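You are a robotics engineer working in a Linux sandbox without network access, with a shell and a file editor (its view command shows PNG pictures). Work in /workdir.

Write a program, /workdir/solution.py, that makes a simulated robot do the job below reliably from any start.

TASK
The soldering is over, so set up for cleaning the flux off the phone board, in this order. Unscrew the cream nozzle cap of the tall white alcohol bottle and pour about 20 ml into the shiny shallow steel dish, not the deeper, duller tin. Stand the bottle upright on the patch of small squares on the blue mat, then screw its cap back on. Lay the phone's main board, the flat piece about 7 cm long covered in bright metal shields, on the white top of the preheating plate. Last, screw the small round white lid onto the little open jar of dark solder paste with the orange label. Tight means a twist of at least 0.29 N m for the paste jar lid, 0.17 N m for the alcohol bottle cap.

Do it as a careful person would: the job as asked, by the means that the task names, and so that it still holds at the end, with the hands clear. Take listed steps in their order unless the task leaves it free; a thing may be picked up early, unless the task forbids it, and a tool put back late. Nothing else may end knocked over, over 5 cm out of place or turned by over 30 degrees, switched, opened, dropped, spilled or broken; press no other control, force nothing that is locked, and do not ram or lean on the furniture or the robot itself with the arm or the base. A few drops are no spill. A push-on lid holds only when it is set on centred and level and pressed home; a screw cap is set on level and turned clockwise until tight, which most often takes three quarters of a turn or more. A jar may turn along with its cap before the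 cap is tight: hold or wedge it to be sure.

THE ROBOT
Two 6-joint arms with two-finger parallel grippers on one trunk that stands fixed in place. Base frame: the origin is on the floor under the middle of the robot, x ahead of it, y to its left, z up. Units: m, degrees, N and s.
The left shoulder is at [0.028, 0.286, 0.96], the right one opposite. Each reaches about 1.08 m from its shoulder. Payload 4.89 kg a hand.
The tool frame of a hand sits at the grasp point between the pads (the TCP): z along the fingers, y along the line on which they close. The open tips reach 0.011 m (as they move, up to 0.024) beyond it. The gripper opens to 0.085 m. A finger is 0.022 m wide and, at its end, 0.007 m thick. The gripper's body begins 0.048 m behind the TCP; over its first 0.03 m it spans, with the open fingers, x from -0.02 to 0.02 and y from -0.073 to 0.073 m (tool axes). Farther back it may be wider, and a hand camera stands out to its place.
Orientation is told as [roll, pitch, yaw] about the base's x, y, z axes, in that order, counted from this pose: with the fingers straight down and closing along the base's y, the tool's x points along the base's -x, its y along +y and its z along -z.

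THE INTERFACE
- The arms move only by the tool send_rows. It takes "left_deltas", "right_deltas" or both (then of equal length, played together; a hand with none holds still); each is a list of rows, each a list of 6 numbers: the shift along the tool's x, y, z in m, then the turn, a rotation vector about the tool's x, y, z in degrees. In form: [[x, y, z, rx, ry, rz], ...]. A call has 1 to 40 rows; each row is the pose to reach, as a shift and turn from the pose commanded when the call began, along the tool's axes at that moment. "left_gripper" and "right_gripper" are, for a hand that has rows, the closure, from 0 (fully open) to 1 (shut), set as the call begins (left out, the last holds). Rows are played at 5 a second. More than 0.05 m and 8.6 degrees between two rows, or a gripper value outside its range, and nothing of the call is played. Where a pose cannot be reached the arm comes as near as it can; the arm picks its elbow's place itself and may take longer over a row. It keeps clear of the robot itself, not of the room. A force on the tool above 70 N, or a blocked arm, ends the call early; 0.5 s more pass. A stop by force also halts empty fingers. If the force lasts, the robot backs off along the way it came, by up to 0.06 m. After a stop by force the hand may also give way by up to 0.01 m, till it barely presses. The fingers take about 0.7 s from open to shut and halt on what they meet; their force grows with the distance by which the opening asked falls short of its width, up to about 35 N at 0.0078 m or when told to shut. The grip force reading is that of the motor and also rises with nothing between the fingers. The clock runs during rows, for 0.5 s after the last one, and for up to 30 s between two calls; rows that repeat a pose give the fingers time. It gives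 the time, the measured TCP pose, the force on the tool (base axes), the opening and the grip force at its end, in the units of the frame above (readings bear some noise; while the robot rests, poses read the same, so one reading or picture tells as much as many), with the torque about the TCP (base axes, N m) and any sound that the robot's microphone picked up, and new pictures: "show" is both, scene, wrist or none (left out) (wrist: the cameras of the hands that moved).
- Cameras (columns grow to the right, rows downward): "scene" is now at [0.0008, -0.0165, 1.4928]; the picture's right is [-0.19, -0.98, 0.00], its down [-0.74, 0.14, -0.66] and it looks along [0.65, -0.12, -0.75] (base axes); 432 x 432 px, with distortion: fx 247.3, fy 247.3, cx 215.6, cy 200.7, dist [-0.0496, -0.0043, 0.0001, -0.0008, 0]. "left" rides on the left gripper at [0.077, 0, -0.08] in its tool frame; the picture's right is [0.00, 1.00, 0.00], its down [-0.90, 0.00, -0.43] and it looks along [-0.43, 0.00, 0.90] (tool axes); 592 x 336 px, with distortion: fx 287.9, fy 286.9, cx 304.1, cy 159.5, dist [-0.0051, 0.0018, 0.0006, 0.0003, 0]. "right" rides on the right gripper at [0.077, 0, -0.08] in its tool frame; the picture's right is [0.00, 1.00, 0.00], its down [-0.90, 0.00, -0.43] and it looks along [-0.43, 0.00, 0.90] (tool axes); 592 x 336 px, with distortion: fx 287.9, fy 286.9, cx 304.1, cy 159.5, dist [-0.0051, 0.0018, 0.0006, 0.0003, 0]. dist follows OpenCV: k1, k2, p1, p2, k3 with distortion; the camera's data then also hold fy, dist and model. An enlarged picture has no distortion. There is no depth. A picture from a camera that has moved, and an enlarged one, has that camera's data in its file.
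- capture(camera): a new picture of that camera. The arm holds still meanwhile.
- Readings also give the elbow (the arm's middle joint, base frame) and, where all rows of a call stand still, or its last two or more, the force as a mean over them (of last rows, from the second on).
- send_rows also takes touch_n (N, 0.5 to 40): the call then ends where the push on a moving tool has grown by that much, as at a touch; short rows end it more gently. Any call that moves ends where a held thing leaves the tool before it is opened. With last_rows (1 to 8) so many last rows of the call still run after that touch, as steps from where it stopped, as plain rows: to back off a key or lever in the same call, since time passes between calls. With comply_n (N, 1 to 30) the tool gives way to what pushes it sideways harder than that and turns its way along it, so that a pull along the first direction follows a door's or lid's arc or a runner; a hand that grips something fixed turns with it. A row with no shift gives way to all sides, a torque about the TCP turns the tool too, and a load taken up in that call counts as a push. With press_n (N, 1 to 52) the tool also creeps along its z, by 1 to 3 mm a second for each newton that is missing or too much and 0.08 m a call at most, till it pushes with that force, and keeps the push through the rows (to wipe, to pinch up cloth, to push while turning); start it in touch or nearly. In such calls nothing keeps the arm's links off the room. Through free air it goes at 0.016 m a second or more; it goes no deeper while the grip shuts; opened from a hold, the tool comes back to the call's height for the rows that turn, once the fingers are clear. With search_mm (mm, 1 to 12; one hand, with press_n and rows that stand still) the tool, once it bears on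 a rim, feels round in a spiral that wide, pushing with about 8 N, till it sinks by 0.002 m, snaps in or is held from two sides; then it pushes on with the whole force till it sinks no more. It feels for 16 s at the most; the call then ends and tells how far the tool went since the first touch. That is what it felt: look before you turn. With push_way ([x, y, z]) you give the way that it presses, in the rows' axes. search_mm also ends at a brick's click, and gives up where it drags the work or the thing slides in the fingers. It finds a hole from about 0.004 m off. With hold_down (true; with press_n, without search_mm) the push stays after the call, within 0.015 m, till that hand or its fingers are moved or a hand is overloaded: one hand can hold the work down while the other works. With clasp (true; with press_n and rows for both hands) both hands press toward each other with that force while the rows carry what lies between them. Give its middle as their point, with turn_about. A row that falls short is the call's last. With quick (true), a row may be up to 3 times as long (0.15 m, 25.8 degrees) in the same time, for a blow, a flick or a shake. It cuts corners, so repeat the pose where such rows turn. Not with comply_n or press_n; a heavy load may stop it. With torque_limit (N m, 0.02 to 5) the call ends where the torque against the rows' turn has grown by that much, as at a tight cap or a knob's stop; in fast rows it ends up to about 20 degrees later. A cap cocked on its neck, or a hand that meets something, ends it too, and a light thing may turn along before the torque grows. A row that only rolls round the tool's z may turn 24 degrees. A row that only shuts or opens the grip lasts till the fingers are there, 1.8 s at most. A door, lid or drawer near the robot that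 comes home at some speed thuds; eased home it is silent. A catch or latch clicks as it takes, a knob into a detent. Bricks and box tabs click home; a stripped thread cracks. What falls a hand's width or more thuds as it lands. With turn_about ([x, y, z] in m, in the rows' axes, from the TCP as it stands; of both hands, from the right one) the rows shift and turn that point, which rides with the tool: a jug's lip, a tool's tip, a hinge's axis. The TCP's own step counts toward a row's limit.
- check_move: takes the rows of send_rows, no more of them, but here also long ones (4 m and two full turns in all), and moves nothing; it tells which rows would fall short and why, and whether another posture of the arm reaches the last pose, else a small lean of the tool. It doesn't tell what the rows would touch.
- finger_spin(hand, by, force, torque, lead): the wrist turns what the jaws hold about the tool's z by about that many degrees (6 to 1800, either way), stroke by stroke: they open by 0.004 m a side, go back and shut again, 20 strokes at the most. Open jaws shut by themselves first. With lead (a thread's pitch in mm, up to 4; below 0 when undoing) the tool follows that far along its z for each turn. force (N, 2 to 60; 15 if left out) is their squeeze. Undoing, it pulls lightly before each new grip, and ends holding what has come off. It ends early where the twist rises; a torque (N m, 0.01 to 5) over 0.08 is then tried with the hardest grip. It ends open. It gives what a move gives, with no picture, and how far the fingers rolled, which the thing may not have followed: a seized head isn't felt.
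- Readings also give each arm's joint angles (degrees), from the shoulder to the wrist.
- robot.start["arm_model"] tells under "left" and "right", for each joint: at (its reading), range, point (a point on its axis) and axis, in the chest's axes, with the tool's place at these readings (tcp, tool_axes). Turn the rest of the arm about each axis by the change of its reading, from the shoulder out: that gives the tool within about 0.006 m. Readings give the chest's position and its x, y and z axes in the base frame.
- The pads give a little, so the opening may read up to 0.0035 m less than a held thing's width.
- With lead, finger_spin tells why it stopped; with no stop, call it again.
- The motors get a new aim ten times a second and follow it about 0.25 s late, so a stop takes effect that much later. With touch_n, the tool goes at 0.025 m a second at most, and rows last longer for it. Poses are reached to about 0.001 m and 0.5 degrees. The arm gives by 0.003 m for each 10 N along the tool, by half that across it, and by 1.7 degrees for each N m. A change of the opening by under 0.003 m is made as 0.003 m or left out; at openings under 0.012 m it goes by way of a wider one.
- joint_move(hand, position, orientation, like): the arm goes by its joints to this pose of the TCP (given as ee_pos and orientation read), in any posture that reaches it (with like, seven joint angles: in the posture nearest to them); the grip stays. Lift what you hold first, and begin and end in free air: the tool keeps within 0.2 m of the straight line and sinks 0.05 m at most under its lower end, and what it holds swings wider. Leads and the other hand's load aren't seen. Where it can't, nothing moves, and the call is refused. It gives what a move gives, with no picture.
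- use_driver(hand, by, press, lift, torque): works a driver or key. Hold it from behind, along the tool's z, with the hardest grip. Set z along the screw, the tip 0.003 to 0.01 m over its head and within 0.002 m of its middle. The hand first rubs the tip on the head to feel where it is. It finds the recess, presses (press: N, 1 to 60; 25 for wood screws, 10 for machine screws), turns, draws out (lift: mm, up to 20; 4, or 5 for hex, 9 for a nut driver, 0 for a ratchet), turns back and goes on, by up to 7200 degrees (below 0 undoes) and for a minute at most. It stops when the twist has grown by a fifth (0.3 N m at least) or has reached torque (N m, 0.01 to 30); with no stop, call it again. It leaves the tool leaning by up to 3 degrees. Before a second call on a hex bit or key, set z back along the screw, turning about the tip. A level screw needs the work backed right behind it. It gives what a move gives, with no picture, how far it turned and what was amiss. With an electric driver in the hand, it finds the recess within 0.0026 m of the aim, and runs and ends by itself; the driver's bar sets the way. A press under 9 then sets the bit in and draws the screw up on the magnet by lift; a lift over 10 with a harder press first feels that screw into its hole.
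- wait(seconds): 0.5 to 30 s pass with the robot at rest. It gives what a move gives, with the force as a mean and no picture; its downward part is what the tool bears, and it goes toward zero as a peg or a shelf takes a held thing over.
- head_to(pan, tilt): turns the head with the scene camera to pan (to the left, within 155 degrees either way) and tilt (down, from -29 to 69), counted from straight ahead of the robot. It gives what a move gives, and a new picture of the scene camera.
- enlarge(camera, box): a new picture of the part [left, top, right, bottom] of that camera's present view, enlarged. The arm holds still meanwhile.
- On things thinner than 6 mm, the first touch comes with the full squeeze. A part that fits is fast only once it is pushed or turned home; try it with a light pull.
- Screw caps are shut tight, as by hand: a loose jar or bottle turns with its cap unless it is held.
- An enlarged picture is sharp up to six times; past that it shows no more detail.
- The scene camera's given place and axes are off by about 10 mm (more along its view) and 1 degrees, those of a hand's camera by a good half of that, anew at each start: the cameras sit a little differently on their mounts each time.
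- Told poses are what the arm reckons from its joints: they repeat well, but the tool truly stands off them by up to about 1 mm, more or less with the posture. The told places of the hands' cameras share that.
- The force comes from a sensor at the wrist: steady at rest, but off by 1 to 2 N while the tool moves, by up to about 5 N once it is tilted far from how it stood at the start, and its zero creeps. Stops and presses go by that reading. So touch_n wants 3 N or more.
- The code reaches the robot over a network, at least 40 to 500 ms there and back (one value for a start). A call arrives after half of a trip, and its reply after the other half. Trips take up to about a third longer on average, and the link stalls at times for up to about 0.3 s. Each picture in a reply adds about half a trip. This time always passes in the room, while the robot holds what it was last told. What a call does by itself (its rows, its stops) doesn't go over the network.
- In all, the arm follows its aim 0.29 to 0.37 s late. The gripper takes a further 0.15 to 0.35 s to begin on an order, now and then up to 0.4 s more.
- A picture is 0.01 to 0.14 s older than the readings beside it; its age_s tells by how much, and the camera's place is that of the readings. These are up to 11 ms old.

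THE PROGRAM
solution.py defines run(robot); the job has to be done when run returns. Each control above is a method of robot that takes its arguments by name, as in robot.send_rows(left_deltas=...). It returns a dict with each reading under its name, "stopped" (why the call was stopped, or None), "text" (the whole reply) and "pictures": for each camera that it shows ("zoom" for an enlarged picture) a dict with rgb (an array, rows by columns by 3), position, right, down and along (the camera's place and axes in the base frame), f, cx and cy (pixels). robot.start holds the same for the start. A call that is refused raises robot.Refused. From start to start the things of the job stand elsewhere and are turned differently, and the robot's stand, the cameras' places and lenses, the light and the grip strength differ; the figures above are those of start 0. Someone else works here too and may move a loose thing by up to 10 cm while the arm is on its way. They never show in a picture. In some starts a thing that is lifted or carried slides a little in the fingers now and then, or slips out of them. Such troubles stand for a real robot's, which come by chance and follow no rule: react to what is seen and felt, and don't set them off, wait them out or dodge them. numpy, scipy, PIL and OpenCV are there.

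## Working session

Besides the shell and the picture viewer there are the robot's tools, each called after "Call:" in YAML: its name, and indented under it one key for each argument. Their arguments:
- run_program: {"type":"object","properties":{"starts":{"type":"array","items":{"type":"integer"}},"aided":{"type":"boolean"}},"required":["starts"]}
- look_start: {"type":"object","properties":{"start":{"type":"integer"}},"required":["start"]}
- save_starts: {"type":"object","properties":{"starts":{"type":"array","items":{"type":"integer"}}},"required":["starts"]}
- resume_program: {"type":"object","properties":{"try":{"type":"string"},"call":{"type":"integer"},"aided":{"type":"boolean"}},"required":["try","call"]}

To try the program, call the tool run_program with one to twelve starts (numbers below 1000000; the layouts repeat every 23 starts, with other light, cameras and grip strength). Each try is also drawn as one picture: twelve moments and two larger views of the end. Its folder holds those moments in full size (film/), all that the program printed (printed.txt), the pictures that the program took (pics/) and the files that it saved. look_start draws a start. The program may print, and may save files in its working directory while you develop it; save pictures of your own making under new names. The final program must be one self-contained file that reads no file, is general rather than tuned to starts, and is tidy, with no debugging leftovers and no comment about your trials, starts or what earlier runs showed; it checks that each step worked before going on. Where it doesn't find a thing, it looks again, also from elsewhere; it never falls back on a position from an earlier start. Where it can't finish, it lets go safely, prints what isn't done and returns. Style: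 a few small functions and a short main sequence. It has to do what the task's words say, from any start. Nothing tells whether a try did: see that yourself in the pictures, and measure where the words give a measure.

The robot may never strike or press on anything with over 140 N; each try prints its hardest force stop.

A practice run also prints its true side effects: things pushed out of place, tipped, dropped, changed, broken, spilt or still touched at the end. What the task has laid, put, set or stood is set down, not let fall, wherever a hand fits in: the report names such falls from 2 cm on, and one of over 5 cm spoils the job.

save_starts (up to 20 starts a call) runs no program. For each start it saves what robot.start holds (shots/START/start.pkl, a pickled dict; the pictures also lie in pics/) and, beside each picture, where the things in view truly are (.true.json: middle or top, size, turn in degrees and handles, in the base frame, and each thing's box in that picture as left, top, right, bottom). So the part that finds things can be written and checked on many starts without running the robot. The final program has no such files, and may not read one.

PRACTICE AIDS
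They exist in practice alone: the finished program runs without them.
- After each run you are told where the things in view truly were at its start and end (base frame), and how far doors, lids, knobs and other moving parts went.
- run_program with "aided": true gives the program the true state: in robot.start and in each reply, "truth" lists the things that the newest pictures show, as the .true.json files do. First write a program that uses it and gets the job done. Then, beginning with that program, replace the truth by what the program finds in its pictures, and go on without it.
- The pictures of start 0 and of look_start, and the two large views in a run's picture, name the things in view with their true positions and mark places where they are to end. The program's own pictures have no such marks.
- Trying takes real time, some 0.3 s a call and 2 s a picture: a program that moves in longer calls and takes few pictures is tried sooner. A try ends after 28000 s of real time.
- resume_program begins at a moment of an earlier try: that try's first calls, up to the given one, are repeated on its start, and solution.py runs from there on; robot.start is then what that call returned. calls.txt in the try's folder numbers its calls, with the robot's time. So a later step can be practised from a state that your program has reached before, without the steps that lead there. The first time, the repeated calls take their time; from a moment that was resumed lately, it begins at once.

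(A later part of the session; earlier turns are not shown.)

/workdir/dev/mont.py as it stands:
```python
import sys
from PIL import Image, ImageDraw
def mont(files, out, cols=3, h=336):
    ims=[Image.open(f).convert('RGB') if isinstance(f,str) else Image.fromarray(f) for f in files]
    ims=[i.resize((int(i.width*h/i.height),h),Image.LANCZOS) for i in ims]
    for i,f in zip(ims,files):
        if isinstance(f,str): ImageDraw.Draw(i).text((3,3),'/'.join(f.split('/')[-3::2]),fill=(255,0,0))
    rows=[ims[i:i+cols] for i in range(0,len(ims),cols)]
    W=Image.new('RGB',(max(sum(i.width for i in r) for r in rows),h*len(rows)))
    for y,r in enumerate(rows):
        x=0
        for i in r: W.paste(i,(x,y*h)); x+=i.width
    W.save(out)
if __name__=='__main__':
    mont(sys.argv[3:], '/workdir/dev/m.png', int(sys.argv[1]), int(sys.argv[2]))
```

```bash
cd /workdir/dev && sed -n 1,420p sol.py
```

```text
"""Sets a repair bench up for cleaning the flux off a phone board.

Units are metres and degrees, in the base frame. A hand's attitude is its bearing (the way its
camera side faces, and its fingers when they are not upright) and its dip (of the fingers below
level). Things are found by fitting their outlines to the pictures of the hand cameras.
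"""
import itertools
from collections import namedtuple
from contextlib import suppress
from functools import partial

import cv2
import numpy as np
from scipy.spatial.transform import Rotation

X, Y, Z = np.eye(3)
TABLE, MAT, PLATE = 0.750, 0.753, 0.829
CRUISE = 0.95
DOWN, SIDEWAYS = 90, 24
BOTTLE_WIDTH, CAP_WIDTH, BOARD_WIDTH, LID_WIDTH, JAR_WIDTH = 0.038, 0.0245, 0.0385, 0.0355, 0.033
MOUTH_HEIGHT, LID_GRIP = 0.106, 0.049
CAP_TWIST, LID_TWIST = 0.17, 0.29
GIVE_PER_NEWTON = 0.0004
DOSE, ML_PER_METRE, ML_PER_DEGREE = 20, 3420, 3.5

Kind = namedtuple('Kind', 'like level enough turns spacing', defaults=[(0,), 0.004])
Seat = namedtuple('Seat', 'dip foot')


class Trouble(Exception):
    """A step did not work."""


class Setback(Trouble):
    """A thing has slipped or been moved; the step can be begun anew."""


def check(condition, complaint, trouble=Trouble):
    if not condition:
        raise trouble(complaint)


def persist(step, bench):
    """Does a step, beginning it anew after a setback."""
    for _ in range(3):
        with suppress(Setback):
            return step(bench)
    return step(bench)


# ---------------------------------------------------------------- geometry

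def at(place, z):
    return np.array([place[0], place[1], z])


def apart(a, b):
    """The level distance between two places, or from the nearest of several places to one."""
    return np.linalg.norm((a - b)[..., :2], axis=-1).min()


def heading(bearing):
    angle = np.radians(bearing)
    return np.stack([np.cos(angle), np.sin(angle), 0 * angle], -1)


def bearing_of(way):
    return np.degrees(np.arctan2(way[1], way[0]))


def tool_axes(orientation):
    return Rotation.from_euler('xyz', orientation, degrees=True).as_matrix() * [-1, 1, -1]


def hand_axes(bearing, dip):
    return tool_axes([0, 90 - dip, bearing - 180])


# ---------------------------------------------------------------- seeing

CAMERA_PLACE = np.array([0.077, 0, -0.08])
CAMERA_AXES = np.array([[0, 1, 0], [-0.9026, 0, -0.4305], [-0.4305, 0, 0.9026]])
LIGHT, RED, BLUE = np.array([[1 / 3, 1 / 3, 1 / 3], [1, -1, 0], [0, -1, 1]])
ROUND = heading(np.arange(0, 360, 10))


class View:
    """A hand camera's picture, read at points of the room."""

    def __init__(self, picture, tool, mount=np.zeros(6), white=200):
        self.picture, self.tool = picture, tool
        axes = tool[1] @ Rotation.from_rotvec(-mount[3:]).as_matrix()
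        self.eye = tool[0] + axes @ (CAMERA_PLACE - mount[:3])
        self.axes = CAMERA_AXES @ axes.T
        self.rgb = cv2.GaussianBlur(np.float32(picture['rgb'] / white), (0, 0), 0.8)

    def pixel_size(self, point):
        return np.linalg.norm(point - self.eye) / self.picture['f']

    def pixels(self, points):
        lens = self.picture
        seen = (points - self.eye) @ self.axes.T
        x, y = (np.clip(seen[..., i] / np.maximum(seen[..., 2], 1e-3), -2, 2) for i in (0, 1))
        k1, k2, p1, p2, _ = lens.get('dist', np.zeros(5))
        r2 = x * x + y * y
        scale = 1 + r2 * (k1 + r2 * k2) + 2 * (p1 * y + p2 * x)
        return (lens['f'] * (x * scale + p2 * r2) + lens['cx'],
                lens.get('fy', lens['f']) * (y * scale + p1 * r2) + lens['cy'])

    def colour(self, points):
        u, v = (np.float32(a).reshape(-1, points.shape[-2]) for a in self.pixels(points))
        return cv2.remap(self.rgb, u, v, cv2.INTER_LINEAR, borderValue=[np.nan] * 3).reshape(points.shape)

    def step(self, points, outward):
        """The colour inside an outline less the colour outside it."""
        return np.nan_to_num(self.colour(points - outward) - self.colour(points + outward))

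    def shade(self, points):
        """Mean lightness, redness and blueness of each set of points."""
        rgb = self.colour(points).mean(1)
        light = rgb @ LIGHT
        return light, rgb @ RED / (light + 0.03), rgb @ BLUE / (light + 0.03)

    def ring(self, places, radius, top, bottom=None):
        """The outline of an upright cylinder, or a level circle, over each place."""
        centres = places[:, None, :3]
        far = ((centres - self.eye) * ROUND).sum(-1, keepdims=True) > -radius
        return centres + radius * ROUND + np.where(far, top, top if bottom is None else bottom) * Z

    def sideways(self, points, axis):
        """The way from points on the axis of a lying cylinder to its outline."""
        way = np.cross(axis, points - self.eye)
        return way / np.linalg.norm(way, axis=-1, keepdims=True)


def soft(x, scale):
    return x / np.hypot(x, scale)


def ramp(x, zero, one):
    return np.nan_to_num(np.clip((x - zero) / (one - zero), 0, 1))


def polygon(lines, places, spacing):
    """Points and outward normals along lines of clockwise corners (mm), laid at each [x, y, z, turn]."""
    sides = [(np.array(a), np.subtract(b, a)) for corners in lines for a, b in zip(corners, corners[1:])]
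    marks = np.array([(a + t * d, [-d[1], d[0]] / np.hypot(*d)) for a, d in sides
                      for t in np.linspace(0, 1, int(np.hypot(*d) / spacing) + 2)[1:-1]])
    turned = marks @ np.stack([heading(places[:, 3]), heading(places[:, 3] + 90)], 1)[:, None]
    return places[:, None, :3] + turned[:, :, 0] / 1000, turned[:, :, 1]


def creamy(view, points):
    """The share of each set of points that has the colour of the nozzle cap."""
    light, red, blue = view.shade(points[:, None])
    return (ramp(light, 0.3, 0.45) * ramp(np.abs(blue + 0.085), 0.06, 0.035) * ramp(np.abs(red), 0.09, 0.05)).mean(1)


def like_cap(view, places, gap, base=0):
    """The cream collar and nozzle of the upright cap."""
    places = places[:, :3] + base * Z
    edge = soft(-view.step(view.ring(places, 0.0122, 0.013, 0), max(gap, 0.001) * ROUND) @ BLUE, 0.02).mean(1)
    return edge * creamy(view, view.ring(places, 0.007, 0.011)) * creamy(view, view.ring(places, 0.001, 0.032))


def like_fallen_cap(view, places, gap):
    """The cap on its side, with its collar at the place and its nozzle toward the turn."""
    axis = 0.934 * heading(places[:, 3:]) - 0.358 * Z
    along = np.r_[-6:7:2, 11:34:4][:, None] / 1000
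    radius = np.where(along < 0.007, 0.0122, 0.0088 - 0.193 * along)
    spine = places[:, None, :3] + 0.0137 * Z + along * axis
    side = view.sideways(spine, axis)
    edges = [-view.step(spine + radius * way, max(gap, 0.001) * way) @ BLUE for way in (side, -side)]
    return soft(np.array(edges), 0.02).mean(2).min(0) * creamy(view, (spine + radius * Z)[:, 2:])


def like_mouth(view, places, gap):
    """The thin bright rim of the open bottle."""
    inner, rim, outer = (view.colour(view.ring(places, 0.009 + side * max(gap, 0.001), MOUTH_HEIGHT)) @ LIGHT
                         for side in (-1, 0, 1))
    return np.nan_to_num(soft(rim - inner, 0.05) + soft(rim - outer, 0.05)).mean(1) / 2


def like_dish(view, places, gap):
    """A wide, low rim round a steel-blue floor."""
    rim = view.ring(places, 0.0352, 0.028)
    across, along = (np.abs(view.step(rim, gap * way) @ LIGHT) for way in (ROUND, np.cross(Z, ROUND)))
    _, red, blue = view.shade(view.ring(places, 0.014, 0.017))
    return soft(across - along, 0.08).mean(1) * ramp(-red, 0.005, 0.025) * ramp(blue - red, 0.3, 0.2)


def like_jar(view, places, gap):
    """Dark paste inside a white rim."""
    paste, rim = (view.colour(view.ring(places, r, 0.031)) for r in (0.0137 - gap, 0.0137 + min(gap, 0.001)))
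    light, _, _ = view.shade(view.ring(places, 0.008, 0.031))
    return soft(np.nan_to_num(rim - paste) @ X, 0.25).mean(1) * ramp(light, 0.5, 0.3)


def like_lid(view, places, gap, top=0.007):
    """A round thing with a white top on the blue mat."""
    edge = soft(view.step(view.ring(places, 0.0177, top, 0), gap * ROUND) @ RED, 0.15).mean(1)
    light, red, _ = view.shade(view.ring(places, 0.009, top))
    return edge * ramp(light, 0.5, 0.7) * ramp(np.abs(red), 0.15, 0.08)


def like_fallen_jar(view, places, gap):
    """The closed jar on its side, with its orange label at the place and its lid toward the turn."""
    axis, middle = heading(places[:, 3:]), places[:, None, :3] + 0.017 * Z
    side = view.sideways(middle, axis)
    spine = middle + np.r_[-7:25:3][:, None] / 1000 * axis
    band = middle - 0.003 * axis + 0.017 * (ROUND[3:16, :1] * side + ROUND[3:16, 1:2] * np.cross(axis, side))
    flanks = [np.abs(view.step(spine + 0.017 * way, gap * way)).max(-1) for way in (side, -side)]
    borders = [view.step(band + 0.005 * way, gap * way) @ RED for way in (axis, -axis)]
    return soft(np.array(flanks), 0.1).mean((0, 2)) * soft(np.array(borders), 0.1).mean(2).min(0)


def like_board(view, places, gap):
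    """The dark parts of the board: its tabs and what lies between the shields."""
    points, outward = polygon([
        [(-17.8, -26), (-17.8, 0.8), (7, 0.8), (7, 11), (19.3, 10.8), (18.8, -6.3), (5, -6.3), (5, -24.5),
         (13.8, -26), (13.8, -31), (-14, -29.5)],
        [(7.3, 19.3), (7.3, 28.3), (19.3, 26.7), (18.8, 19.3), (7.3, 19.3)],
        [(-19.5, 25.3), (-19.5, 31), (-12.5, 31), (-12.5, 25)]], places, 4)
    return soft(-view.step(points + 0.0015 * Z, gap * outward) @ Z, 0.2).mean(1)


def like_patch(view, places, gap):
    """The end of the blue mat that bears the patch of small squares."""
    points, outward = polygon([[(147, 60), (147, -60), (-143, -60), (-143, 60)]], places, 15)
    return soft(-view.step(points, gap * outward) @ RED, 0.1).mean(1)


def like_plate(view, places, gap):
    """The white top of the preheating plate."""
    points, outward = polygon([[(-58, -98), (-58, 98), (58, 98), (58, -98), (-58, -98)]], places, 15)
    light, _, _ = view.shade(view.ring(places, 0.045, 0))
    return soft(view.step(points, gap * outward) @ LIGHT, 0.05).mean(1) * ramp(light, 0.6, 0.8)


KINDS = {
    'patch': Kind(like_patch, MAT, 0.4),
    'lid': Kind(like_lid, MAT, 0.48),
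    'jar': Kind(like_jar, MAT, 0.55),
    'closed jar': Kind(partial(like_lid, top=0.033), MAT, 0.48),
    'fallen jar': Kind(like_fallen_jar, MAT, 0.68, range(0, 360, 15)),
    'cap': Kind(like_cap, MAT, 0.6),
    'fallen cap': Kind(like_fallen_cap, MAT, 0.6, range(0, 360, 15)),
    'bottle': Kind(partial(like_cap, base=0.095), TABLE, 0.58),
    'mouth': Kind(like_mouth, TABLE, 0.45, spacing=0.0012),
    'dish': Kind(like_dish, TABLE, 0.5),
    'board': Kind(like_board, TABLE, 0.5, range(0, 360, 15)),
    'plate': Kind(like_plate, PLATE, 0.5),
}


def climb(score, guess, basis, steps):
    """Improves a guess on ever finer grids along the rows of basis."""
    grid = np.array(list(itertools.product(range(-3, 4), repeat=len(basis)))) @ basis
    for step in steps:
        tries = guess + grid * step
        scores = score(tries, step)
        guess = tries[np.argmax(scores)]
    return guess, scores.max()


def search(kind, views, centre, span):
    """The [x, y, z, turn] within span of centre where the two best views agree most, and how well."""
    def score(places, step):
        parts = np.array_split(places, len(places) // 4000 + 1)
        each = [np.concatenate([kind.like(view, part, max(step, 0.0005, 1.2 * view.pixel_size(centre)))
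                                for part in parts]) for view in views]
        return np.sort(each, 0)[-2:].mean(0)

    turning = len(kind.turns) > 1
    spacing = kind.spacing if turning else min(kind.spacing, span / 5)
    shifts = np.arange(-span, span, spacing)
    places = np.array(list(itertools.product(shifts, shifts, [0], kind.turns))) + np.r_[centre, 0]
    scores = score(places, 0.75 * spacing)
    basis = np.diag([1, 1, 0, 2000])[[0, 1, 3] if turning else [0, 1]]
    found = []
    for _ in range(4):
        guess = places[np.argmax(scores)]
        scores[np.linalg.norm((places - guess) * [1, 1, 0, 0.0003], axis=1) < 2.5 * spacing] = -1
        found.append(climb(score, guess, basis, spacing * np.array([0.38, 0.18, 0.08, 0.03])))
    return max(found, key=lambda result: result[1])


def fit_mount(views):
    """How the camera sits on its mount (shift and turn), from the outline of the open fingers."""
    edges = [([10, 43.5, 9.3], [10, 48.5, 9.3], [0.8, 0, 0.6]), ([11, 49.3, 3], [11, 49.3, 7], Y),
             ([-4, 42.5, 11], [5, 42.5, 11], -Y), ([-10.5, 42.5, -12], [-10.5, 42.5, 3], -Y)]
    points = np.concatenate([np.linspace(a, b, 6) / 1000 for a, b, _ in edges])
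    normals = np.repeat([normal for _, _, normal in edges], 6, axis=0)
    points, normals = (np.concatenate([a, a * [1, -1, 1]]) for a in (points, normals))
    tcp, axes = views[0].tool
    brightest = View(dict(views[0].picture, rgb=np.max([view.picture['rgb'] for view in views], 0)), (tcp, axes))

    def score(mounts, step):
        moved = points + mounts[:, None, :3] + np.cross(mounts[:, None, 3:], points)
        return soft(-brightest.step(tcp + moved @ axes.T, max(step, 0.0005) * normals @ axes.T) @ LIGHT, 0.2).mean(1)

    basis = np.array([[0.8, 0, 0.6, 0, 0, 0], [0, 1, 0, 0, 0, 0], [-1.2, 0, 1.6, 0, 0, 0], [0, 0, 0, -3, 0, 4]])
    return climb(score, np.zeros(6), basis, 0.004 * 0.7 ** np.arange(12))[0]


def fit_white(views):
    """The colour in which a camera shows the white bench."""
    rgb = np.concatenate([view.picture['rgb'][::4, ::4].reshape(-1, 3) for view in views]) + 1.0
    grey = rgb[(rgb.max(1) < 245) & (rgb.max(1) < 1.25 * rgb.min(1))]
    white = grey[grey[:, 1] > np.percentile(grey[:, 1], 70)]
    return np.median(white[:, 1]) * np.median(white / white[:, 1:2], 0)


def liquid_level(view, dish):
    """The height up to which the alcohol tints the far wall of the dish."""
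    heights = np.arange(0.005, 0.024, 0.0001)[:, None, None]
    wall = heading(bearing_of(dish - view.eye) + np.r_[-45:-10, 10:45])
    _, red, blue = view.shade(dish + wall * (0.0318 + 0.085 * heights) + heights * Z)
    fall = np.convolve(blue - red, np.repeat([-1, 0, 1], [12, 1, 12]), 'valid')
    return heights.ravel()[12 + np.argmax(fall)]


# ---------------------------------------------------------------- moving

class Link:
    """The robot, with its latest readings and the pose that each hand was last told."""

    def __init__(self, robot):
        self.robot, self.readings = robot, dict(robot.start)
        self.told = {hand: self.pose(hand) for hand in ('left', 'right')}

    def pose(self, hand):
        return np.array(self.readings[f'{hand}_ee_pos']), tool_axes(self.readings[f'{hand}_orientation'])

    def arrived(self, hand):
        shift, turn = (np.linalg.norm(told - read) for told, read in zip(self.told[hand], self.pose(hand)))
        return shift < 0.006 and turn < 0.08

    def call(self, control, **arguments):
        reply = getattr(self.robot, control)(**arguments)
        self.readings.update(reply)
        return reply

    def resume(self, hand):
        """A stop leaves both hands wherever their loads have bent them to, so the idle one is sent back."""
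        idle = 'left' if hand == 'right' else 'right'
        self.told[hand] = self.pose(hand)
        if self.readings['stopped']:
            kept, self.told[idle] = self.told[idle], self.pose(idle)
            self.play(idle, [kept])

    def play(self, hand, poses, **options):
        """Plays poses as rows; true if a touch that was asked for ended them."""
        origin, axes = self.told[hand]
        rows = [np.r_[axes.T @ (place - origin), Rotation.from_matrix(axes.T @ turned).as_rotvec(degrees=True)].tolist()
                for place, turned in poses]
        stopped = self.call('send_rows', **{f'{hand}_deltas': rows}, **options)['stopped']
        if not stopped:
            self.told[hand] = poses[-1]
            if not self.arrived(hand):
                self.call('wait', seconds=1)
            check(self.arrived(hand), f'the {hand} arm fell short')
            return False
        self.resume(hand)
        if 'left the tool' in stopped:
            raise Setback(stopped)
        check('as much as was asked' in stopped, stopped)
        return True


class Arm:
    """One arm with its gripper and camera."""

    def __init__(self, link, hand):
        self.link, self.hand = link, hand
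        self.side = 1 if hand == 'left' else -1
        self.mount, self.white = np.zeros(6), 200
        self.last_grasp = None

    def read(self, name):
        return np.array(self.link.readings[f'{self.hand}_{name}'])

    @property
    def place(self):
        return self.link.told[self.hand][0]

    @property
    def bearing(self):
        lowest = -25 if self.hand == 'left' else 5
        return (bearing_of(self.link.told[self.hand][1][:, 1]) + 90 - lowest) % 360 + lowest

    @property
    def dip(self):
        up, _, along = self.link.told[self.hand][1][2]
        return np.degrees(np.arctan2(-along, up))

    def side_bearing(self, place):
        """The bearing at which the arm reaches a place from the side with its wrist high and straight."""
        way = place[:2] - [0.06, 0.42 * self.side]
        swing = np.degrees(np.arccos(min(1, 0.355 / np.hypot(*way))))
        if self.hand == 'left':
            return bearing_of(way) - swing + 360
        return max(bearing_of(way) + swing - 15, 180 - 200 * place[0])

    def follow(self, poses, **options):
        return self.link.play(self.hand, poses, **options)

    def move(self, place=None, bearing=None, dip=None, pace=0.04, swing=7, **options):
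        """Goes straight, by at most pace and swing a row; what is left out stays as it is."""
        start = np.r_[self.place, self.bearing, self.dip]
        end = np.r_[self.place if place is None else place, self.bearing if bearing is None else bearing,
                    self.dip if dip is None else dip]
        rows = int(max(np.linalg.norm((end - start)[:3]) / pace, np.linalg.norm((end - start)[3:]) / swing)) + 1
        poses = [(pose[:3], hand_axes(*pose[3:])) for pose in np.linspace(start, end, rows + 1)[1:]]
        return any(self.follow(poses[first:first + 40], **options) for first in range(0, rows, 40))

    def lift_to(self, z, pace=0.02):
        if z > self.place[2] + 0.001:
            self.move(at(self.place, z), pace=pace)
```

```bash
cd /workdir/dev && sed -n 420,760p sol.py
```

```text
    def travel(self, place, bearing=None, dip=None, pace=0.04):
        """Goes up, across and, feeling its way, down."""
        self.lift_to(place[2])
        above = at(place, self.place[2])
        self.move(above, bearing, dip, pace)
        if self.move(place, pace=0.01, touch_n=10):
            self.move(above)
            raise Setback(f'the {self.hand} hand has met something on its way down')

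    def touch_down(self, expected):
        """Lowers the hand till it bears; gives how far above the expected height that is."""
        if not self.move(at(self.place, expected + 0.01), pace=0.005, touch_n=5):
            self.move(at(self.place, expected - 0.012), pace=0.001, touch_n=4)
        return self.place[2] - expected

    def feel_in(self):
        """Feels round with a held cap till it has sunk over the neck, and ends in a light touch."""
        start = self.place
        self.link.call('send_rows', **{f'{self.hand}_deltas': [[0] * 6] * 3}, press_n=6, search_mm=5)
        self.link.resume(self.hand)
        check(self.move(self.place - 0.006 * Z, pace=0.001, touch_n=3), 'the cap does not bear on the neck')
        self.move(at(start, self.place[2]))

    def withdraw(self):
        """Opens the fingers and draws the hand back along them."""
        self.grip(min(self.read('grip_width') + 0.022, 0.085))
        self.move(self.place - 0.085 * hand_axes(self.bearing, self.dip)[:, 2], pace=0.015)

    def park(self):
        self.lift_to(CRUISE)
        self.move([0.52, 0.38 * self.side, 1.04], 180, DOWN)

    def grip(self, width):
        self.follow([self.link.told[self.hand]], **{f'{self.hand}_gripper': float(1 - width / 0.085)})

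    def holds(self, width=None):
        """Whether the fingers squeeze a thing, of that width if one is given."""
        opening = self.read('grip_width')
        return self.read('finger_force') > 5 and (opening > 0.005 if width is None else abs(opening - width) < 0.002)

    def check_hold(self, width=None):
        check(self.holds(width), f'the {self.hand} hand has no proper hold', Setback)

    def grasp(self, width, squeeze=0.012):
        self.last_grasp = self.place, self.bearing, self.dip
        self.grip(width - squeeze)
        self.check_hold(width)

    def pick(self, width, squeeze=0.012):
        """Grasps a thing that rests on the bench, and lets go again if its width is wrong."""
        try:
            self.grasp(width, squeeze)
        except Setback:
            self.grip(width + 0.02)
            raise

    def look(self, box=None):
        """A view from the hand's camera, of an enlarged part if a box is given."""
        if box is None:
            picture = self.link.call('capture', camera=self.hand)['pictures'][self.hand]
        else:
            picture = self.link.call('enlarge', camera=self.hand, box=box)['pictures']['zoom']
        return View(picture, self.link.pose(self.hand), self.mount, self.white)

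    def look_from(self, place, bearing=None, dip=None):
        self.move(place, bearing, dip)
        self.move()
        return self.look()

    def look_about(self, place):
        self.lift_to(CRUISE)
        return [self.look_from(at(place, 1.02) + 0.06 * heading(way)) for way in range(0, 360, 90)]


# ---------------------------------------------------------------- finding things

class Bench:
    """The two arms, and where each thing was last seen."""

    def __init__(self, robot):
        link = Link(robot)
        self.left, self.right = Arm(link, 'left'), Arm(link, 'right')
        self.places, self.turns = {}, {}
        self.arm_offset, self.first_level = np.zeros(3), None

    def ground(self, place):
        """The place set down on the mat or on the bare bench, whichever is under it."""
        x, y, _ = place - self.places['patch']
        return at(place, MAT if abs(x) < 0.145 and y > -0.06 else TABLE)

    def spot(self, name, views, centre, span, ease=1):
        """Notes the thing's place if the views show it near centre."""
        kind = KINDS[name]
        found, score = search(kind, views, centre, span)
        if score < ease * kind.enough:
            return False
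        self.places[name], self.turns[name] = found[:3], found[3]
        return True

    def survey(self, arm, names):
        """Calibrates an arm's camera and finds the things on its half of the bench."""
        views = []
        stations = [(0.5, 0.2, 90), (0.52, 0.18, 70), (0.5, 0.02, 70),
                    (0.52, 0, 90), (0.62, 0.04, 110), (0.64, 0.16, 110)]
        for bearing in (180, 140, 220):
            views += [arm.look_from([x, y * arm.side, 1.04], bearing, dip) for x, y, dip in stations]
            arm.mount, arm.white = fit_mount(views), fit_white(views)
            views = [View(view.picture, view.tool, arm.mount, arm.white) for view in views]
            names = [name for name in names if not self.spot(
                name, views, np.array([0.8 if name == 'plate' else 0.55, 0.11 * arm.side, KINDS[name].level]), 0.2)]
            if not names:
                break
        arm.park()
        check(not names, f'not found: {", ".join(names)}')

    def find(self, arm, name):
        """Finds a thing again from where the hand is, else from several places higher up."""
        last, views = self.places[name], [arm.look()]
        if not (self.spot(name, views, last, 0.012) or self.spot(name, views, last, 0.13)):
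            check(self.spot(name, arm.look_about(arm.place), last, 0.2), f'the {name} is not to be seen')
        self.places[name] = self.ground(self.places[name])
        return self.places[name]

    def approach(self, arm, name, bearing, dip, stations):
        """Brings the hand to a thing by stations (back, up), following it if it has been moved."""
        def station(back, up):
            return self.places[name] - back * heading(bearing()) + up * Z

        def arrives(back, up):
            bumped = arm.move(station(back, up), bearing(), pace=0.01, touch_n=10)
            return not bumped and self.spot(name, [arm.look()], self.places[name], 0.008, ease=0.7)

        for _ in range(5):
            expected, first = self.places[name], station(*stations[0])
            if apart(np.linspace(arm.place, first), self.places['bottle']) < 0.085:
                arm.lift_to(0.92)
            arm.travel(first, bearing(), dip)
            if apart(self.find(arm, name), expected) > 0.015:
                continue
            if all(arrives(*stop) for stop in stations[1:]):
                arm.move(station(*stations[-1]), bearing())
                return self.places[name]
        raise Trouble(f'the hand could not get to the {name}')


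# ---------------------------------------------------------------- threads

def unscrew(arm, width, middle):
    """Turns a cap off stroke by stroke, till a light pull, free of sideways load, lifts it."""
    centre = arm.place
    for _ in range(10):
        arm.grasp(width)
        arm.move(arm.place + 0.0007 * Z, middle + 45, swing=6)
        seat = arm.place + GIVE_PER_NEWTON * at(arm.read('force'), 0)
        arm.move(seat)
        if not arm.move(seat + 0.008 * Z, pace=0.001, touch_n=4):
            return
        arm.move(seat)
        arm.grip(width + 0.009)
        arm.move(at(centre, seat[2]), middle - 45)
    raise Trouble('the cap does not come off')


def regrip(arm, width, bearing, height=None):
    """Lets go of a cap and takes it again at another bearing."""
    arm.move(at(arm.place, arm.read('ee_pos')[2]))
    arm.grip(width + 0.009)
    arm.move(at(arm.place, height or arm.place[2]), bearing)
    arm.grasp(width)


def screw(arm, width, sweep, strokes, twist, height=None):
    """Turns a cap down in strokes, up to a twist; gives the twist reached and the turn made."""
    first, slack, felt, turned = arm.bearing, arm.read('torque')[2], 0, 0
    for stroke in range(strokes):
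        if stroke:
            regrip(arm, width, first, height)
        while arm.bearing > first - sweep + 1 and felt < twist:
            step = min(15 if felt < 0.08 else 5, arm.bearing - first + sweep)
            arm.move(at(arm.place, arm.read('ee_pos')[2] - 0.002), arm.bearing - step, swing=5)
            felt, turned = max(felt, arm.read('torque')[2] - slack), turned + step
        if felt >= twist:
            break
    return felt, turned


# ---------------------------------------------------------------- the job

def take_bottle(bench, name='bottle'):
    """Takes the standing bottle from the side with the right hand."""
    right = bench.right
    right.grip(0.065)
    bench.approach(right, name, lambda: right.side_bearing(bench.places[name]), SIDEWAYS,
                   [(0.1, 0.17), (0.07, 0.09), (0.008, 0.056)])
    right.grasp(BOTTLE_WIDTH)


def unscrew_cap(bench):
    """Unscrews the cap with the left hand, which keeps it till it goes back on."""
    left, right = bench.left, bench.right
    left.grip(CAP_WIDTH + 0.012)
    bottle = bench.approach(left, 'bottle', lambda: right.bearing - 45, DOWN, [(0, 0.22), (0, 0.165), (0, 0.12)])
    with suppress(Setback):
        unscrew(left, CAP_WIDTH, right.bearing)
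    with suppress(Setback):
        left.travel(at(bottle + 0.12 * heading(right.bearing), 0.97))
    if bench.spot('mouth', [right.look()], bottle, 0.006):
        bench.arm_offset = bottle - bench.places['mouth']
    else:
        check(left.holds(), 'the cap is still on the bottle', Setback)


def stand_up(bench, name, width, spot, first_bearing, lean):
    """Lays a fallen thing on a clear spot, facing away from the left arm, and then tips it upright."""
    left, facing = bench.left, 255
    for bearing, ahead, first_dip, last_dip in [(first_bearing, 0, DOWN, DOWN),
                                                (lambda: bench.turns[name] % 360, 0.0002 * lean, DOWN + lean, 35)]:
        left.grip(1.75 * width)
        place = bench.approach(left, name, bearing, first_dip, [(-ahead, 0.12), (-ahead, 0.08)])
        left.move(at(left.place, place[2] + 0.026), pace=0.01, touch_n=10)
        left.pick(width, squeeze=0.005)
        left.lift_to(0.93)
        left.travel(spot + 0.075 * Z, min((facing + left.bearing - bench.turns[name]) % 360, 325), last_dip)
        left.touch_down(spot[2] + 0.024)
        left.grip(width + 0.014)
        bench.places[name], bench.turns[name] = spot, facing
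    return spot


def fetch_cap(bench):
    """Takes the bottle out of the way, looks for the cap on the clear part of the bench, and picks it up."""
    left, right = bench.left, bench.right
    clear, aside = bench.places['patch'] - 0.07 * Y, at(bench.places['bottle'] - 0.22 * Y, TABLE + 0.12)
    left.grip(0.085)
    left.park()
    right.travel(aside, right.side_bearing(aside), SIDEWAYS, pace=0.025)
    views = left.look_about(clear + 0.1 * Y) + left.look_about(clear - 0.08 * Y)
    if bench.spot('fallen cap', views, clear, 0.2, ease=1.28):
        bench.places['cap'] = stand_up(bench, 'fallen cap', CAP_WIDTH, bench.places['bottle'],
                                       lambda: (bench.turns['fallen cap'] - 120) % 180 + 120, lean=30)
    else:
        check(bench.spot('cap', views, clear, 0.2), 'the cap has fallen and is not to be seen')
    left.grip(CAP_WIDTH + 0.012)
    cap = bench.approach(left, 'cap', lambda: 180, DOWN, [(0, 0.125), (0, 0.07)])
    left.move(cap + 0.0275 * Z, pace=0.01, touch_n=10)
    left.pick(CAP_WIDTH)


def regain(bench):
    """Takes up the open bottle or its cap again if it has slipped from the fingers."""
    left, right = bench.left, bench.right
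    if not right.holds(BOTTLE_WIDTH):
        bench.places['mouth'] = bench.ground(right.place)
        take_bottle(bench, 'mouth')
    if not left.holds():
        fetch_cap(bench)


def bottle_seat(arm):
    """The dip at which the held bottle is upright, and its foot in tool axes: it may have slid in the fingers."""
    arm.check_hold(BOTTLE_WIDTH)
    picture, fits = arm.look().picture, []
    for dip in range(SIDEWAYS - 4, SIDEWAYS + 17, 4):
        axes = hand_axes(0, dip)
        view = View(picture, (np.zeros(3), axes), arm.mount, arm.white)
        for drop in np.arange(0.05, 0.09, 0.001):
            foot, score = search(KINDS['mouth'], [view], np.array([0.005, 0, -drop]), 0.012)
            fits.append((score, Seat(dip, axes.T @ foot[:3])))
    score, seat = max(fits, key=lambda fit: fit[0])
    check(score > KINDS['mouth'].enough, 'the bottle does not sit right in the fingers')
    return seat


def pouring_pose(dish, seat, bearing, tilt):
    """The hand's pose that tips the bottle by tilt with its lip over the dish and its body clear of the rim."""
    lip = seat.foot + hand_axes(0, seat.dip).T @ [0.009, 0, MOUTH_HEIGHT]
    rise = max((MOUTH_HEIGHT + 0.018) * np.cos(np.radians(tilt)), 0) + 0.0105 * np.sin(np.radians(tilt))
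    axes = hand_axes(bearing, seat.dip + tilt)
    return dish + (0.047 + rise) * Z - axes @ lip, axes


def tip_bottle(arm, dish, seat, tilt, rest=0):
    now = arm.dip - seat.dip
    tilts = np.linspace(now, tilt, int(abs(tilt - now) / 6) + 3)
    poses = [pouring_pose(dish, seat, arm.bearing, step) for step in tilts]
    arm.follow(poses + poses[-1:] * rest)


def gauge(bench, dish, box):
    """How many millilitres more the dish holds than when it was first gauged."""
    view = bench.left.look(box)
    seen = bench.spot('dish', [view], dish, 0.008, ease=0.7)
    check(seen and apart(bench.places['dish'], dish) < 0.006, 'the dish has moved', Setback)
    level = liquid_level(view, dish)
    bench.first_level = bench.first_level or level
    return (level - bench.first_level) * ML_PER_METRE


def line_up(bench):
    """Brings the bottle over the dish and the left camera beside it; gives a way to tip and a way to gauge."""
    left, right = bench.left, bench.right
    for _ in range(4):
        dish = bench.places['dish']
        bearing = left.side_bearing(dish + 0.2 * Y)
        left.travel(at(dish - 0.21 * heading(bearing), 0.97), bearing, SIDEWAYS)
        bearing = right.side_bearing(dish)
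        right.lift_to(TABLE + 0.1)
        seat = bottle_seat(right)
        right.travel(pouring_pose(dish, seat, bearing, 0)[0], bearing, seat.dip, pace=0.025)
        left.move(at(left.place, 0.835), pace=0.025)
        tip = partial(tip_bottle, right, dish, bottle_seat(right))
        tip(40)
        seen = bench.find(left, 'dish')
        if apart(seen, dish) < 0.02 and left.place[2] < 0.9:
            u, v = left.look().pixels(seen + 0.02 * Z + 0.045 * np.r_[ROUND + 0.25 * Z, ROUND])
            box = [int(u.min()), max(int(v.min()), 0), int(u.max()), int(v.max())]
            bench.spot('dish', [left.look(box)], seen, 0.008)
            return tip, partial(gauge, bench, bench.places['dish'], box)
        tip(0)
    raise Trouble('the bottle could not be brought over the dish')


def pour(bench):
    """Tips the bottle in ever smaller steps till the level in the dish has risen by the dose."""
    regain(bench)
    (tip, poured), tilt = line_up(bench), 50
    try:
        while tilt < 118 and (missing := DOSE - poured()) > 1.5:
            tilt += np.clip(missing / ML_PER_DEGREE, 0.5, 3)
            tip(tilt, rest=12)
        tip(40)
        amount = poured()
    finally:
        tip(0)
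    print(f'Poured about {amount:.0f} ml.')
    check(amount > 0.8 * DOSE, 'too little has gone into the dish')


def stand_bottle(bench):
    """Stands the bottle where the patch leaves the hands most room, and holds it there."""
```

```bash
cd /workdir/dev && sed -n 760,1040p sol.py
```

```text
    """Stands the bottle where the patch leaves the hands most room, and holds it there."""
    left, right = bench.left, bench.right
    patch = bench.places['patch']
    regain(bench)
    left.lift_to(CRUISE)
    right.lift_to(MAT + 0.1)
    left.look_from(at(patch + 0.05 * Y, 0.98), 90, DOWN)
    others = np.array([bench.find(left, 'jar'), bench.find(left, 'lid'), bench.places['board']])
    left.move(at(patch + 0.12 * Y, 0.98))
    spots = [patch + [x, -0.018, 0] for x in np.linspace(-0.058, 0.058, 21)]
    spot = max(spots, key=lambda s: min(0.11, apart(others, s)) - 0.05 * apart(s, patch))
    bearing = right.side_bearing(spot)
    for height in (0.065, 0.035):
        seat = bottle_seat(right)
        standing = spot - hand_axes(bearing, seat.dip) @ seat.foot
        right.travel(standing + height * Z, bearing, seat.dip, pace=0.025)
    if abs(right.touch_down(standing[2])) > 0.006:
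        right.travel(at(spot - 0.12 * Y, MAT + 0.1), pace=0.025)
        raise Setback('the bottle does not come down on the patch')
    right.grip(BOTTLE_WIDTH + 0.008)
    check(bench.spot('mouth', [right.look()], spot, 0.025), 'the bottle does not stand by itself', Setback)
    right.move(bench.places['mouth'] - 0.008 * heading(bearing) + 0.056 * Z, dip=SIDEWAYS, pace=0.008)
    right.grasp(BOTTLE_WIDTH)
    check(bench.spot('mouth', [right.look()], bench.places['mouth'], 0.008), 'the bottle leans', Setback)
    check(apart(bench.places['mouth'], spot) < 0.007, 'the bottle stands off its spot', Setback)


def cap_bottle(bench):
    """Screws the cap tight while the right hand holds the bottle, and lets both go."""
    left, right = bench.left, bench.right
    if not left.holds():
        stand_bottle(bench)
    bottle = bench.places['mouth'] + bench.arm_offset
    left.travel(bottle + 0.15 * Z, right.bearing + 45, DOWN)
    left.check_hold()
    left.touch_down(bottle[2] + 0.124)
    left.feel_in()
    regrip(left, CAP_WIDTH, right.bearing + 45, bottle[2] + 0.1225)
    twist, turned = screw(left, CAP_WIDTH, sweep=90, strokes=7, twist=1.6 * CAP_TWIST)
    if twist < 1.15 * CAP_TWIST or turned < 150:
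        unscrew(left, CAP_WIDTH, right.bearing)
        raise Setback('the cap does not screw down tight')
    print(f'Tightened the cap to {twist:.2f} N m.')
    left.grip(0.04)
    left.park()
    right.withdraw()
    check(bench.spot('bottle', [right.look()], bottle, 0.008), 'the bottle does not stand with its cap on')
    right.lift_to(CRUISE)


def free_lane(bench):
    """Where the board can be slid sideways to, and on to the front edge from, well clear of the dish."""
    board, patch = bench.places['board'], bench.places['patch']

    def merit(corner):
        way = np.r_[np.linspace(board, corner), np.linspace(corner, corner - 0.3 * X)]
        return min(apart(way, bench.places['dish']), 0.08) - 0.01 * apart(corner, board)

    return max((np.array([board[0], patch[1] - y, TABLE]) for y in np.arange(0.12, 0.34, 0.005)), key=merit)


def feel_edge(bench):
    """How far ahead the front edge of the bench is, felt with the fingers."""
    right = bench.right
    right.grip(0.048)
    right.travel(np.array([bench.places['patch'][0] - 0.18, free_lane(bench)[1], TABLE + 0.012]), 180, DOWN)
    check(right.move(right.place + 0.035 * X, pace=0.002, touch_n=4), 'the edge of the bench is not to be felt')
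    edge = right.place[0] + 0.011
    right.move(right.place - 0.01 * X)
    return edge


def slide_board(bench, edge):
    """Slides the board, too thin to be lifted off the bench, till its wide end stands out over the edge."""
    right = bench.right
    for _ in range(10):
        right.grip(0.048)
        board = bench.approach(right, 'board', lambda: (bench.turns['board'] - 60) % 180 + 150, DOWN,
                               [(0, 0.11), (0, 0.06), (0, 0.032)])
        bearing = right.bearing + (240 - bench.turns['board']) % 360 - 150
        if abs(board[0] - edge - 0.013) < 0.003 and abs(bearing - right.bearing) < 6:
            return board
        corner = free_lane(bench)
        if abs(right.touch_down(board[2] + 0.021)) < 0.004:
            with suppress(Setback):
                right.move(right.place + 0.001 * Z)
                right.grip(BOARD_WIDTH + 0.004)
                right.grip(BOARD_WIDTH - 0.0008)
                right.move(bearing=min(bearing, 335), swing=5)
                for goal in [corner, [edge + 0.013, corner[1]]] * int(bearing < 335):
                    right.move(at(goal, right.place[2]), pace=0.008)
            bench.places['board'] = at(right.place, TABLE)
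    raise Trouble('the board does not slide to the edge')


def carry_board(bench, edge):
    """Takes the board by the end that stands out over the edge and lays it on the plate."""
    right, plate = bench.right, bench.places['plate']
    board = slide_board(bench, edge)
    right.travel(np.array([edge - 0.0135, board[1], TABLE + 0.014]), 180)
    right.grasp(BOARD_WIDTH, squeeze=0.006)
    right.lift_to(TABLE + 0.033, pace=0.007)
    right.move(right.place + [0.02, 0, 0.025], pace=0.015)
    right.check_hold()
    right.travel(plate + 0.08 * Z, dip=105, pace=0.03)
    right.check_hold()
    right.move(plate + [-0.025, 0, 0.036], dip=82, pace=0.01)
    right.touch_down(plate[2] + 0.024)


def lay_board(bench):
    """Carries the board to the plate, again if it is not seen lying there."""
    right, plate = bench.right, bench.places['plate']
    edge = feel_edge(bench)
    for _ in range(4):
        with suppress(Setback):
            carry_board(bench, edge)
        bench.places['board'] = at(np.minimum(right.place, plate + [-0.22, 1, 0]), TABLE)
        right.grip(0.055)
        right.lift_to(CRUISE)
        if bench.spot('board', [right.look_from(at(plate, CRUISE), 180, DOWN)], plate, 0.035):
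            return right.park()
    raise Trouble('the board is not on the plate')


def off_bottle(bench, name):
    """A bearing at which the left hand, over a thing, turns its camera and its fingers away from the bottle."""
    return np.clip((bearing_of(bench.places[name] - bench.places['bottle']) + 30) % 360 - 30, 20, 280)


def start_lid(bench):
    """Sets the lid on the jar and turns it till its thread holds, so that the jar comes up with it."""
    left = bench.left
    if not left.holds():
        left.grip(LID_WIDTH + 0.012)
        bench.approach(left, 'lid', lambda: off_bottle(bench, 'lid'), DOWN, [(0, 0.19), (0, 0.07), (0, 0.0242)])
        left.grasp(LID_WIDTH, squeeze=0.003)
    for miss in (0, 0, 0.002, -0.002, 0.004, -0.004):
        jar = bench.approach(left, 'jar', lambda: off_bottle(bench, 'jar') + 15, DOWN, [(0.006, 0.105)] * 2)
        left.check_hold(LID_WIDTH)
        left.move(at(jar + miss * heading(left.bearing), left.place[2]))
        if abs(left.touch_down(jar[2] + 0.051)) < 0.006:
            left.grasp(LID_WIDTH)
            screw(left, LID_WIDTH, sweep=30, strokes=6, twist=LID_TWIST, height=jar[2] + LID_GRIP)
            with suppress(Setback):
                left.lift_to(jar[2] + 0.095, pace=0.008)
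                left.move(left.place - 0.006 * heading(left.bearing))
            if not bench.spot('jar', [left.look()], jar, 0.012, ease=0.7):
                return
    raise Trouble('the lid does not take on the jar')


def stand_jar_up(bench):
    """Takes the fallen jar by its sides or its ends, and stands it on the end of the patch away from the bottle."""
    def bearing():
        lowest = np.clip(off_bottle(bench, 'fallen jar') - 45, 15, 230)
        return lowest + (bench.turns['fallen jar'] - lowest) % 90

    ends = bench.places['patch'] + [[-0.1, 0.04, 0], [0.07, 0.04, 0]]
    spot = max(ends, key=partial(apart, bench.places['bottle']))
    bench.places['closed jar'] = stand_up(bench, 'fallen jar', JAR_WIDTH, spot, bearing, lean=18)


def retake_jar(bench):
    """Picks the dropped jar up by its lid again and brings it back over its place."""
    left = bench.left
    below = bench.ground(left.place)
    left.grip(0.085)
    views = left.look_about(below)
    if bench.spot('fallen jar', views, below, 0.15):
        stand_jar_up(bench)
    else:
        check(bench.spot('closed jar', views, below, 0.15), 'the jar has fallen and is not to be seen')
    left.grip(LID_WIDTH + 0.012)
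    jar = bench.approach(left, 'closed jar', lambda: off_bottle(bench, 'closed jar'), DOWN, [(0, 0.19), (0, 0.1)])
    left.travel(jar + LID_GRIP * Z)
    left.pick(LID_WIDTH)
    if apart(jar, bench.places['jar']) > 0.04:
        left.lift_to(CRUISE)
    left.travel(at(bench.places['jar'], jar[2] + 0.095), off_bottle(bench, 'jar'), pace=0.02)


def way_past_bottle(bench):
    """The way from the jar's place to one that the right arm can reach clear of the bottle and the plate."""
    jar, bottle, patch = (bench.places[name] for name in ('jar', 'bottle', 'patch'))
    along, nearer = heading(bench.right.side_bearing(jar) + np.array([6, 96]))
    gap = (jar - bottle) @ nearer
    side = -1 if gap < 0 and bottle[0] < patch[0] + 0.008 else 1
    detour = [bottle + 0.11 * along] if side * gap < 0 else []
    return [jar, *detour, jar + (0.11 * side - gap) * nearer]


def hold_jar(bench):
    """Takes the jar, which hangs from its lid in the left hand, in the right hand as well."""
    left, right = bench.left, bench.right
    right.withdraw()
    right.park()
    if not left.holds():
        retake_jar(bench)
    for place in way_past_bottle(bench)[1:]:
        left.move(at(place, left.place[2]), pace=0.02)
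    bearing = right.side_bearing(left.place) + 6
    left.move(bearing=bearing + 40)
    right.grip(JAR_WIDTH + 0.022)
    right.travel(left.place - 0.1 * heading(bearing) - 0.01 * Z, bearing, 22)
    right.move(left.place - 0.011 * heading(bearing) - 0.043 * Z, pace=0.012, touch_n=10)
    right.grasp(JAR_WIDTH)


def tighten_lid(bench):
    """Screws the lid tight against the right hand, and takes a fresh hold of it."""
    left, right = bench.left, bench.right
    right.check_hold(JAR_WIDTH)
    if not left.holds(LID_WIDTH):
        regrip(left, LID_WIDTH, right.bearing + 40, left.place[2] - 0.004)
    twist, _ = screw(left, LID_WIDTH, sweep=80, strokes=7, twist=1.4 * LID_TWIST)
    check(twist > 1.15 * LID_TWIST, 'the lid does not get tight')
    print(f'Tightened the lid to {twist:.2f} N m.')
    regrip(left, LID_WIDTH, right.bearing - 5)


def stand_jar(bench):
    """Stands the closed jar back in its place."""
    left, right, jar = bench.left, bench.right, bench.places['jar']
    right.withdraw()
    right.park()
    if left.holds():
        left.move(bearing=off_bottle(bench, 'jar'))
        for place in way_past_bottle(bench)[-2::-1]:
            left.move(at(place, left.place[2]), pace=0.02)
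    else:
        retake_jar(bench)
    check(abs(left.touch_down(jar[2] + LID_GRIP)) < 0.008, 'the jar does not come down on the mat')
    left.grip(LID_WIDTH + 0.012)
    check(bench.spot('closed jar', [left.look_from(left.place + 0.06 * Z)], jar, 0.01), 'the jar does not look closed')
    left.park()


def look_round(bench):
    """Finds all the things of the job."""
    bench.left.park()
    bench.right.park()
    bench.survey(bench.left, ['patch', 'lid', 'jar'])
    bench.survey(bench.right, ['bottle', 'dish', 'board', 'plate'])


def let_go(arm):
    """Sets what the hand carries down where it took it, and takes the hand away."""
    if arm.holds() and not arm.move(arm.place - 0.005 * Z, pace=0.001, touch_n=4):
        place, bearing, dip = arm.last_grasp
        if apart(arm.place, place) > 0.01:
            arm.move(arm.place + 0.04 * Z, dip=dip)
            arm.travel(at(place, CRUISE), bearing)
        arm.move(at(arm.place, TABLE + 0.014), pace=0.005, touch_n=5)
        check(arm.place[2] < place[2] + 0.02, 'the hand has met something on the way down')
    arm.withdraw()
    arm.park()


def run(robot):
    bench = Bench(robot)
    steps = [look_round, take_bottle, unscrew_cap, pour, stand_bottle, cap_bottle, lay_board,
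             start_lid, hold_jar, tighten_lid, stand_jar]
    for done, step in enumerate(steps):
        try:
            persist(step, bench)
        except (Trouble, robot.Refused) as trouble:
            print(f'Stopped: {trouble}. Not done:', ', '.join(rest.__name__.replace('_', ' ') for rest in steps[done:]))
            for arm in sorted((bench.right, bench.left), key=Arm.holds):
                with suppress(Trouble, robot.Refused):
                    let_go(arm)
            return
    print('The bench is set up.')
```

```bash
cd /workdir/dev && python L.py 047_start142 195 212 cap 2>&1 | cut -c1-220 | head -40; ls /workdir/runs 2>/dev/null | tail -3; ls /workdir | head -20; cat L.py | head -30
```

```text
047_start142
195 t322 pour:745 l [599. -85.8 1019.2] [0.2 0.2 -0.1] F[-0.1 -0.1 0.4] Tz 0.01 w85.1/0.0 
196 t323 pour:745 l [599. -85.3 1019.5] [0. 0.1 0.] F[-0.4 0.2 0.2] Tz -0.01 w85.1/0.0 
197 t323 pour:745 look l [599. -85.3 1019.5] [0. 0.1 0.] F[-0.4 0.2 0.2] Tz -0.01 w85.1/0.0 
       cap [526.   9. 770.] -69.0 0
197 ? fallen cap span 0.2 err [-0.8 6.7] turn 275 score 0.59 cpu 8.4
197 ? cap span 0.2 err [-0. 1.] turn 0 score 0.77 cpu 1.1
198 t335 pour:745 l [599. -85.3 1019.4] [0. 0.1 0.] F[-0.2 0.1 -0.1] Tz -0.01 w36.6/0.0 {left: 0.57} 
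199 t336 pour:745 l [525.8 9.7 1019.8] [-0.2 0. 0.] F[-0.2 -0.3 -0.1] Tz 0.01 w36.6/0.1 
200 t343 pour:745 l [526.1 9.3 877.8] [0. 0.1 -0.1] F[-0.3 -0.1 0.1] Tz 0.03 w36.6/0.0 {tn: 10} 
201 t343 pour:745 look l [526.1 9.3 877.8] [0. 0.1 -0.1] F[-0.3 -0.1 0.1] Tz 0.03 w36.6/0.0 
       cap [526.   9. 770.] -69.0 0
201 ? cap span 0.012 err [-1.1 0.2] turn 0 score 0.60 cpu 0.0
202 t346 pour:745 l [524.7 9. 820.4] [0. 0.1 -0.1] F[-0.4 0. 0.4] Tz 0.02 w36.6/0.1 {tn: 10} 
203 t346 pour:745 look l [524.7 9. 820.4] [0. 0.1 -0.1] F[-0.4 0. 0.4] Tz 0.02 w36.6/0.1 
       cap [526.   9. 770.] -69.0 0
203 ? cap span 0.008 err [-0.1 0.4] turn 0 score 0.50 cpu 0.0
204 t348 pour:745 l [525.8 9. 820.] [0. 0.1 -0.1] F[-0.5 0. -0.1] Tz 0.01 w36.6/0.1 
205 t350 pour:745 l [526.2 8.7 798.3] [-0.2 -0.2 0.] F[-0.3 0.2 0.] Tz 0.0 w36.6/0.1 {tn: 10} STOP 4 (left
206 t351 pour:745 r [618.2 -265.2 870.5] [ 0.4 65.9 -123.4] F[-3. -3.3 2.] Tz -0.04 w38.1/31.8 
207 t352 pour:745 l [526.4 8.9 799.5] [-0.2 0.2 0.] F[0.2 0.6 2.7] Tz 0.0 w13.7/1.8 {left: 0.85} 
208 t354 pour:745 l [525.2 8.6 798.7] [-0.2 0.2 0.] F[-0.3 0.2 0.] Tz 0.01 w44.4/0.0 {left: 0.48} 
209 t356 let_go:1072 l [525.2 8.6 798.7] [-0.2 0.2 0.] F[-0.5 0.1 -0.1] Tz 0.01 w66.2/0.2 {left: 0.22} 
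210 t358 let_go:1072 l [525.6 8.8 883.7] [0.3 0.2 0.] F[-0.4 0.3 -0.5] Tz -0.01 w66.2/0.0 
211 t359 let_go:1072 l [526.2 8.4 951.] [0.3 0.2 0.] F[-0.2 -0.2 -0.2] Tz -0.01 w66.2/0.1 
212 t362 let_go:1072 l [520.3 379.2 1041.5] [0.1 0.2 0.] F[-0.7 -0.4 -0.5] Tz -0.01 w66.2/0.0 
047_start152
047_start156
047_start182
dev
pics
runs
shots
solution.py
start0
import pickle, glob, re, sys, numpy as np, json, cv2
from PIL import Image
from mont import mont
import sol
from sol import *
np.set_printoptions(precision=1, suppress=True, linewidth=220)
NAME=dict(patch='mat screw grid',lid='paste jar lid',jar='solder paste jar',bottle='alcohol bottle',mouth='alcohol bottle',dish='steel dipping dish',board='phone main board',plate='preheating plate top',cap='alcohol bottle cap'); NAME['fallen cap']=NAME['cap']; NAME['closed jar']=NAME['jar']
class Run:
    def __init__(s,d):
        s.d=d.rstrip('/'); s.id=s.d.split('/')[-1]; s.L=pickle.load(open(s.d+'/log.pkl','rb')); s.calls={e['n']:e for e in s.L if e['kind']=='call'}
        T={}; R={}
        for e in s.L:
            if e['kind']=='call':
                e['fresh']={t['name']:t for t in e.get('truth') or []}; T={**T,**e['fresh']}; R={**R,**{k:v for k,v in e.items() if k.startswith(('left_','right_')) or k=='t'}}
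            e['T']=T; e['R']=R
        s.cal={}
        for e in s.L:
            if e['kind']=='mount': h=s.calls[e['n']]['args'].get('camera'); m=e['value']
            if e['kind']=='white': s.cal[h]=m,e['value']
    def pic(s,n):
        f=sorted(glob.glob(f'{s.d}/pics/*.png'),key=lambda f:int(f.split('/')[-1].split('_')[0]))[3+[k for k,e in s.calls.items() if e['name'] in('capture','enlarge')].index(n)]; p=json.load(open(f[:-4]+'.json')); p['rgb']=np.array(Image.open(f).convert('RGB')); p['file']=f; return p
    def pose(s,n,h): R=s.calls[n]['R']; return np.array(R[h+'_ee_pos']),tool_axes(R[h+'_orientation'])
    def view(s,n): h=s.calls[n]['args']['camera']; return View(s.pic(n),s.pose(n,h),*s.cal[h])
    def of(s,kind,where='',name=None): return [e for e in s.L if e['kind']==kind and where in ' '.join(e.get('where',[])) and name in (None,e.get('name'))]
def tc(e,n):
    t=e['T'].get(NAME.get(n,n)); return np.full(3,np.nan) if t is None else np.array(t.get('centre',t.get('top')))
def runs(*pats): return [Run(d) for p in pats for d in sorted(glob.glob(f'/workdir/runs/{p}' if 'start' in p else f'/workdir/runs/{p}_*'),key=lambda d:(d.split('_')[0],int(d.split('start')[1]))) if glob.glob(d+'/log.pkl')]
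def over(v,*P,k=2,box=None,g=.8):
    im=cv2.resize(np.uint8((v.picture['rgb']/255.)**g*255),None,fx=k,fy=k,interpolation=cv2.INTER_CUBIC)
    for Q,c in zip(P,[(255,0,0),(0,255,0),(255,255,0)]):
```

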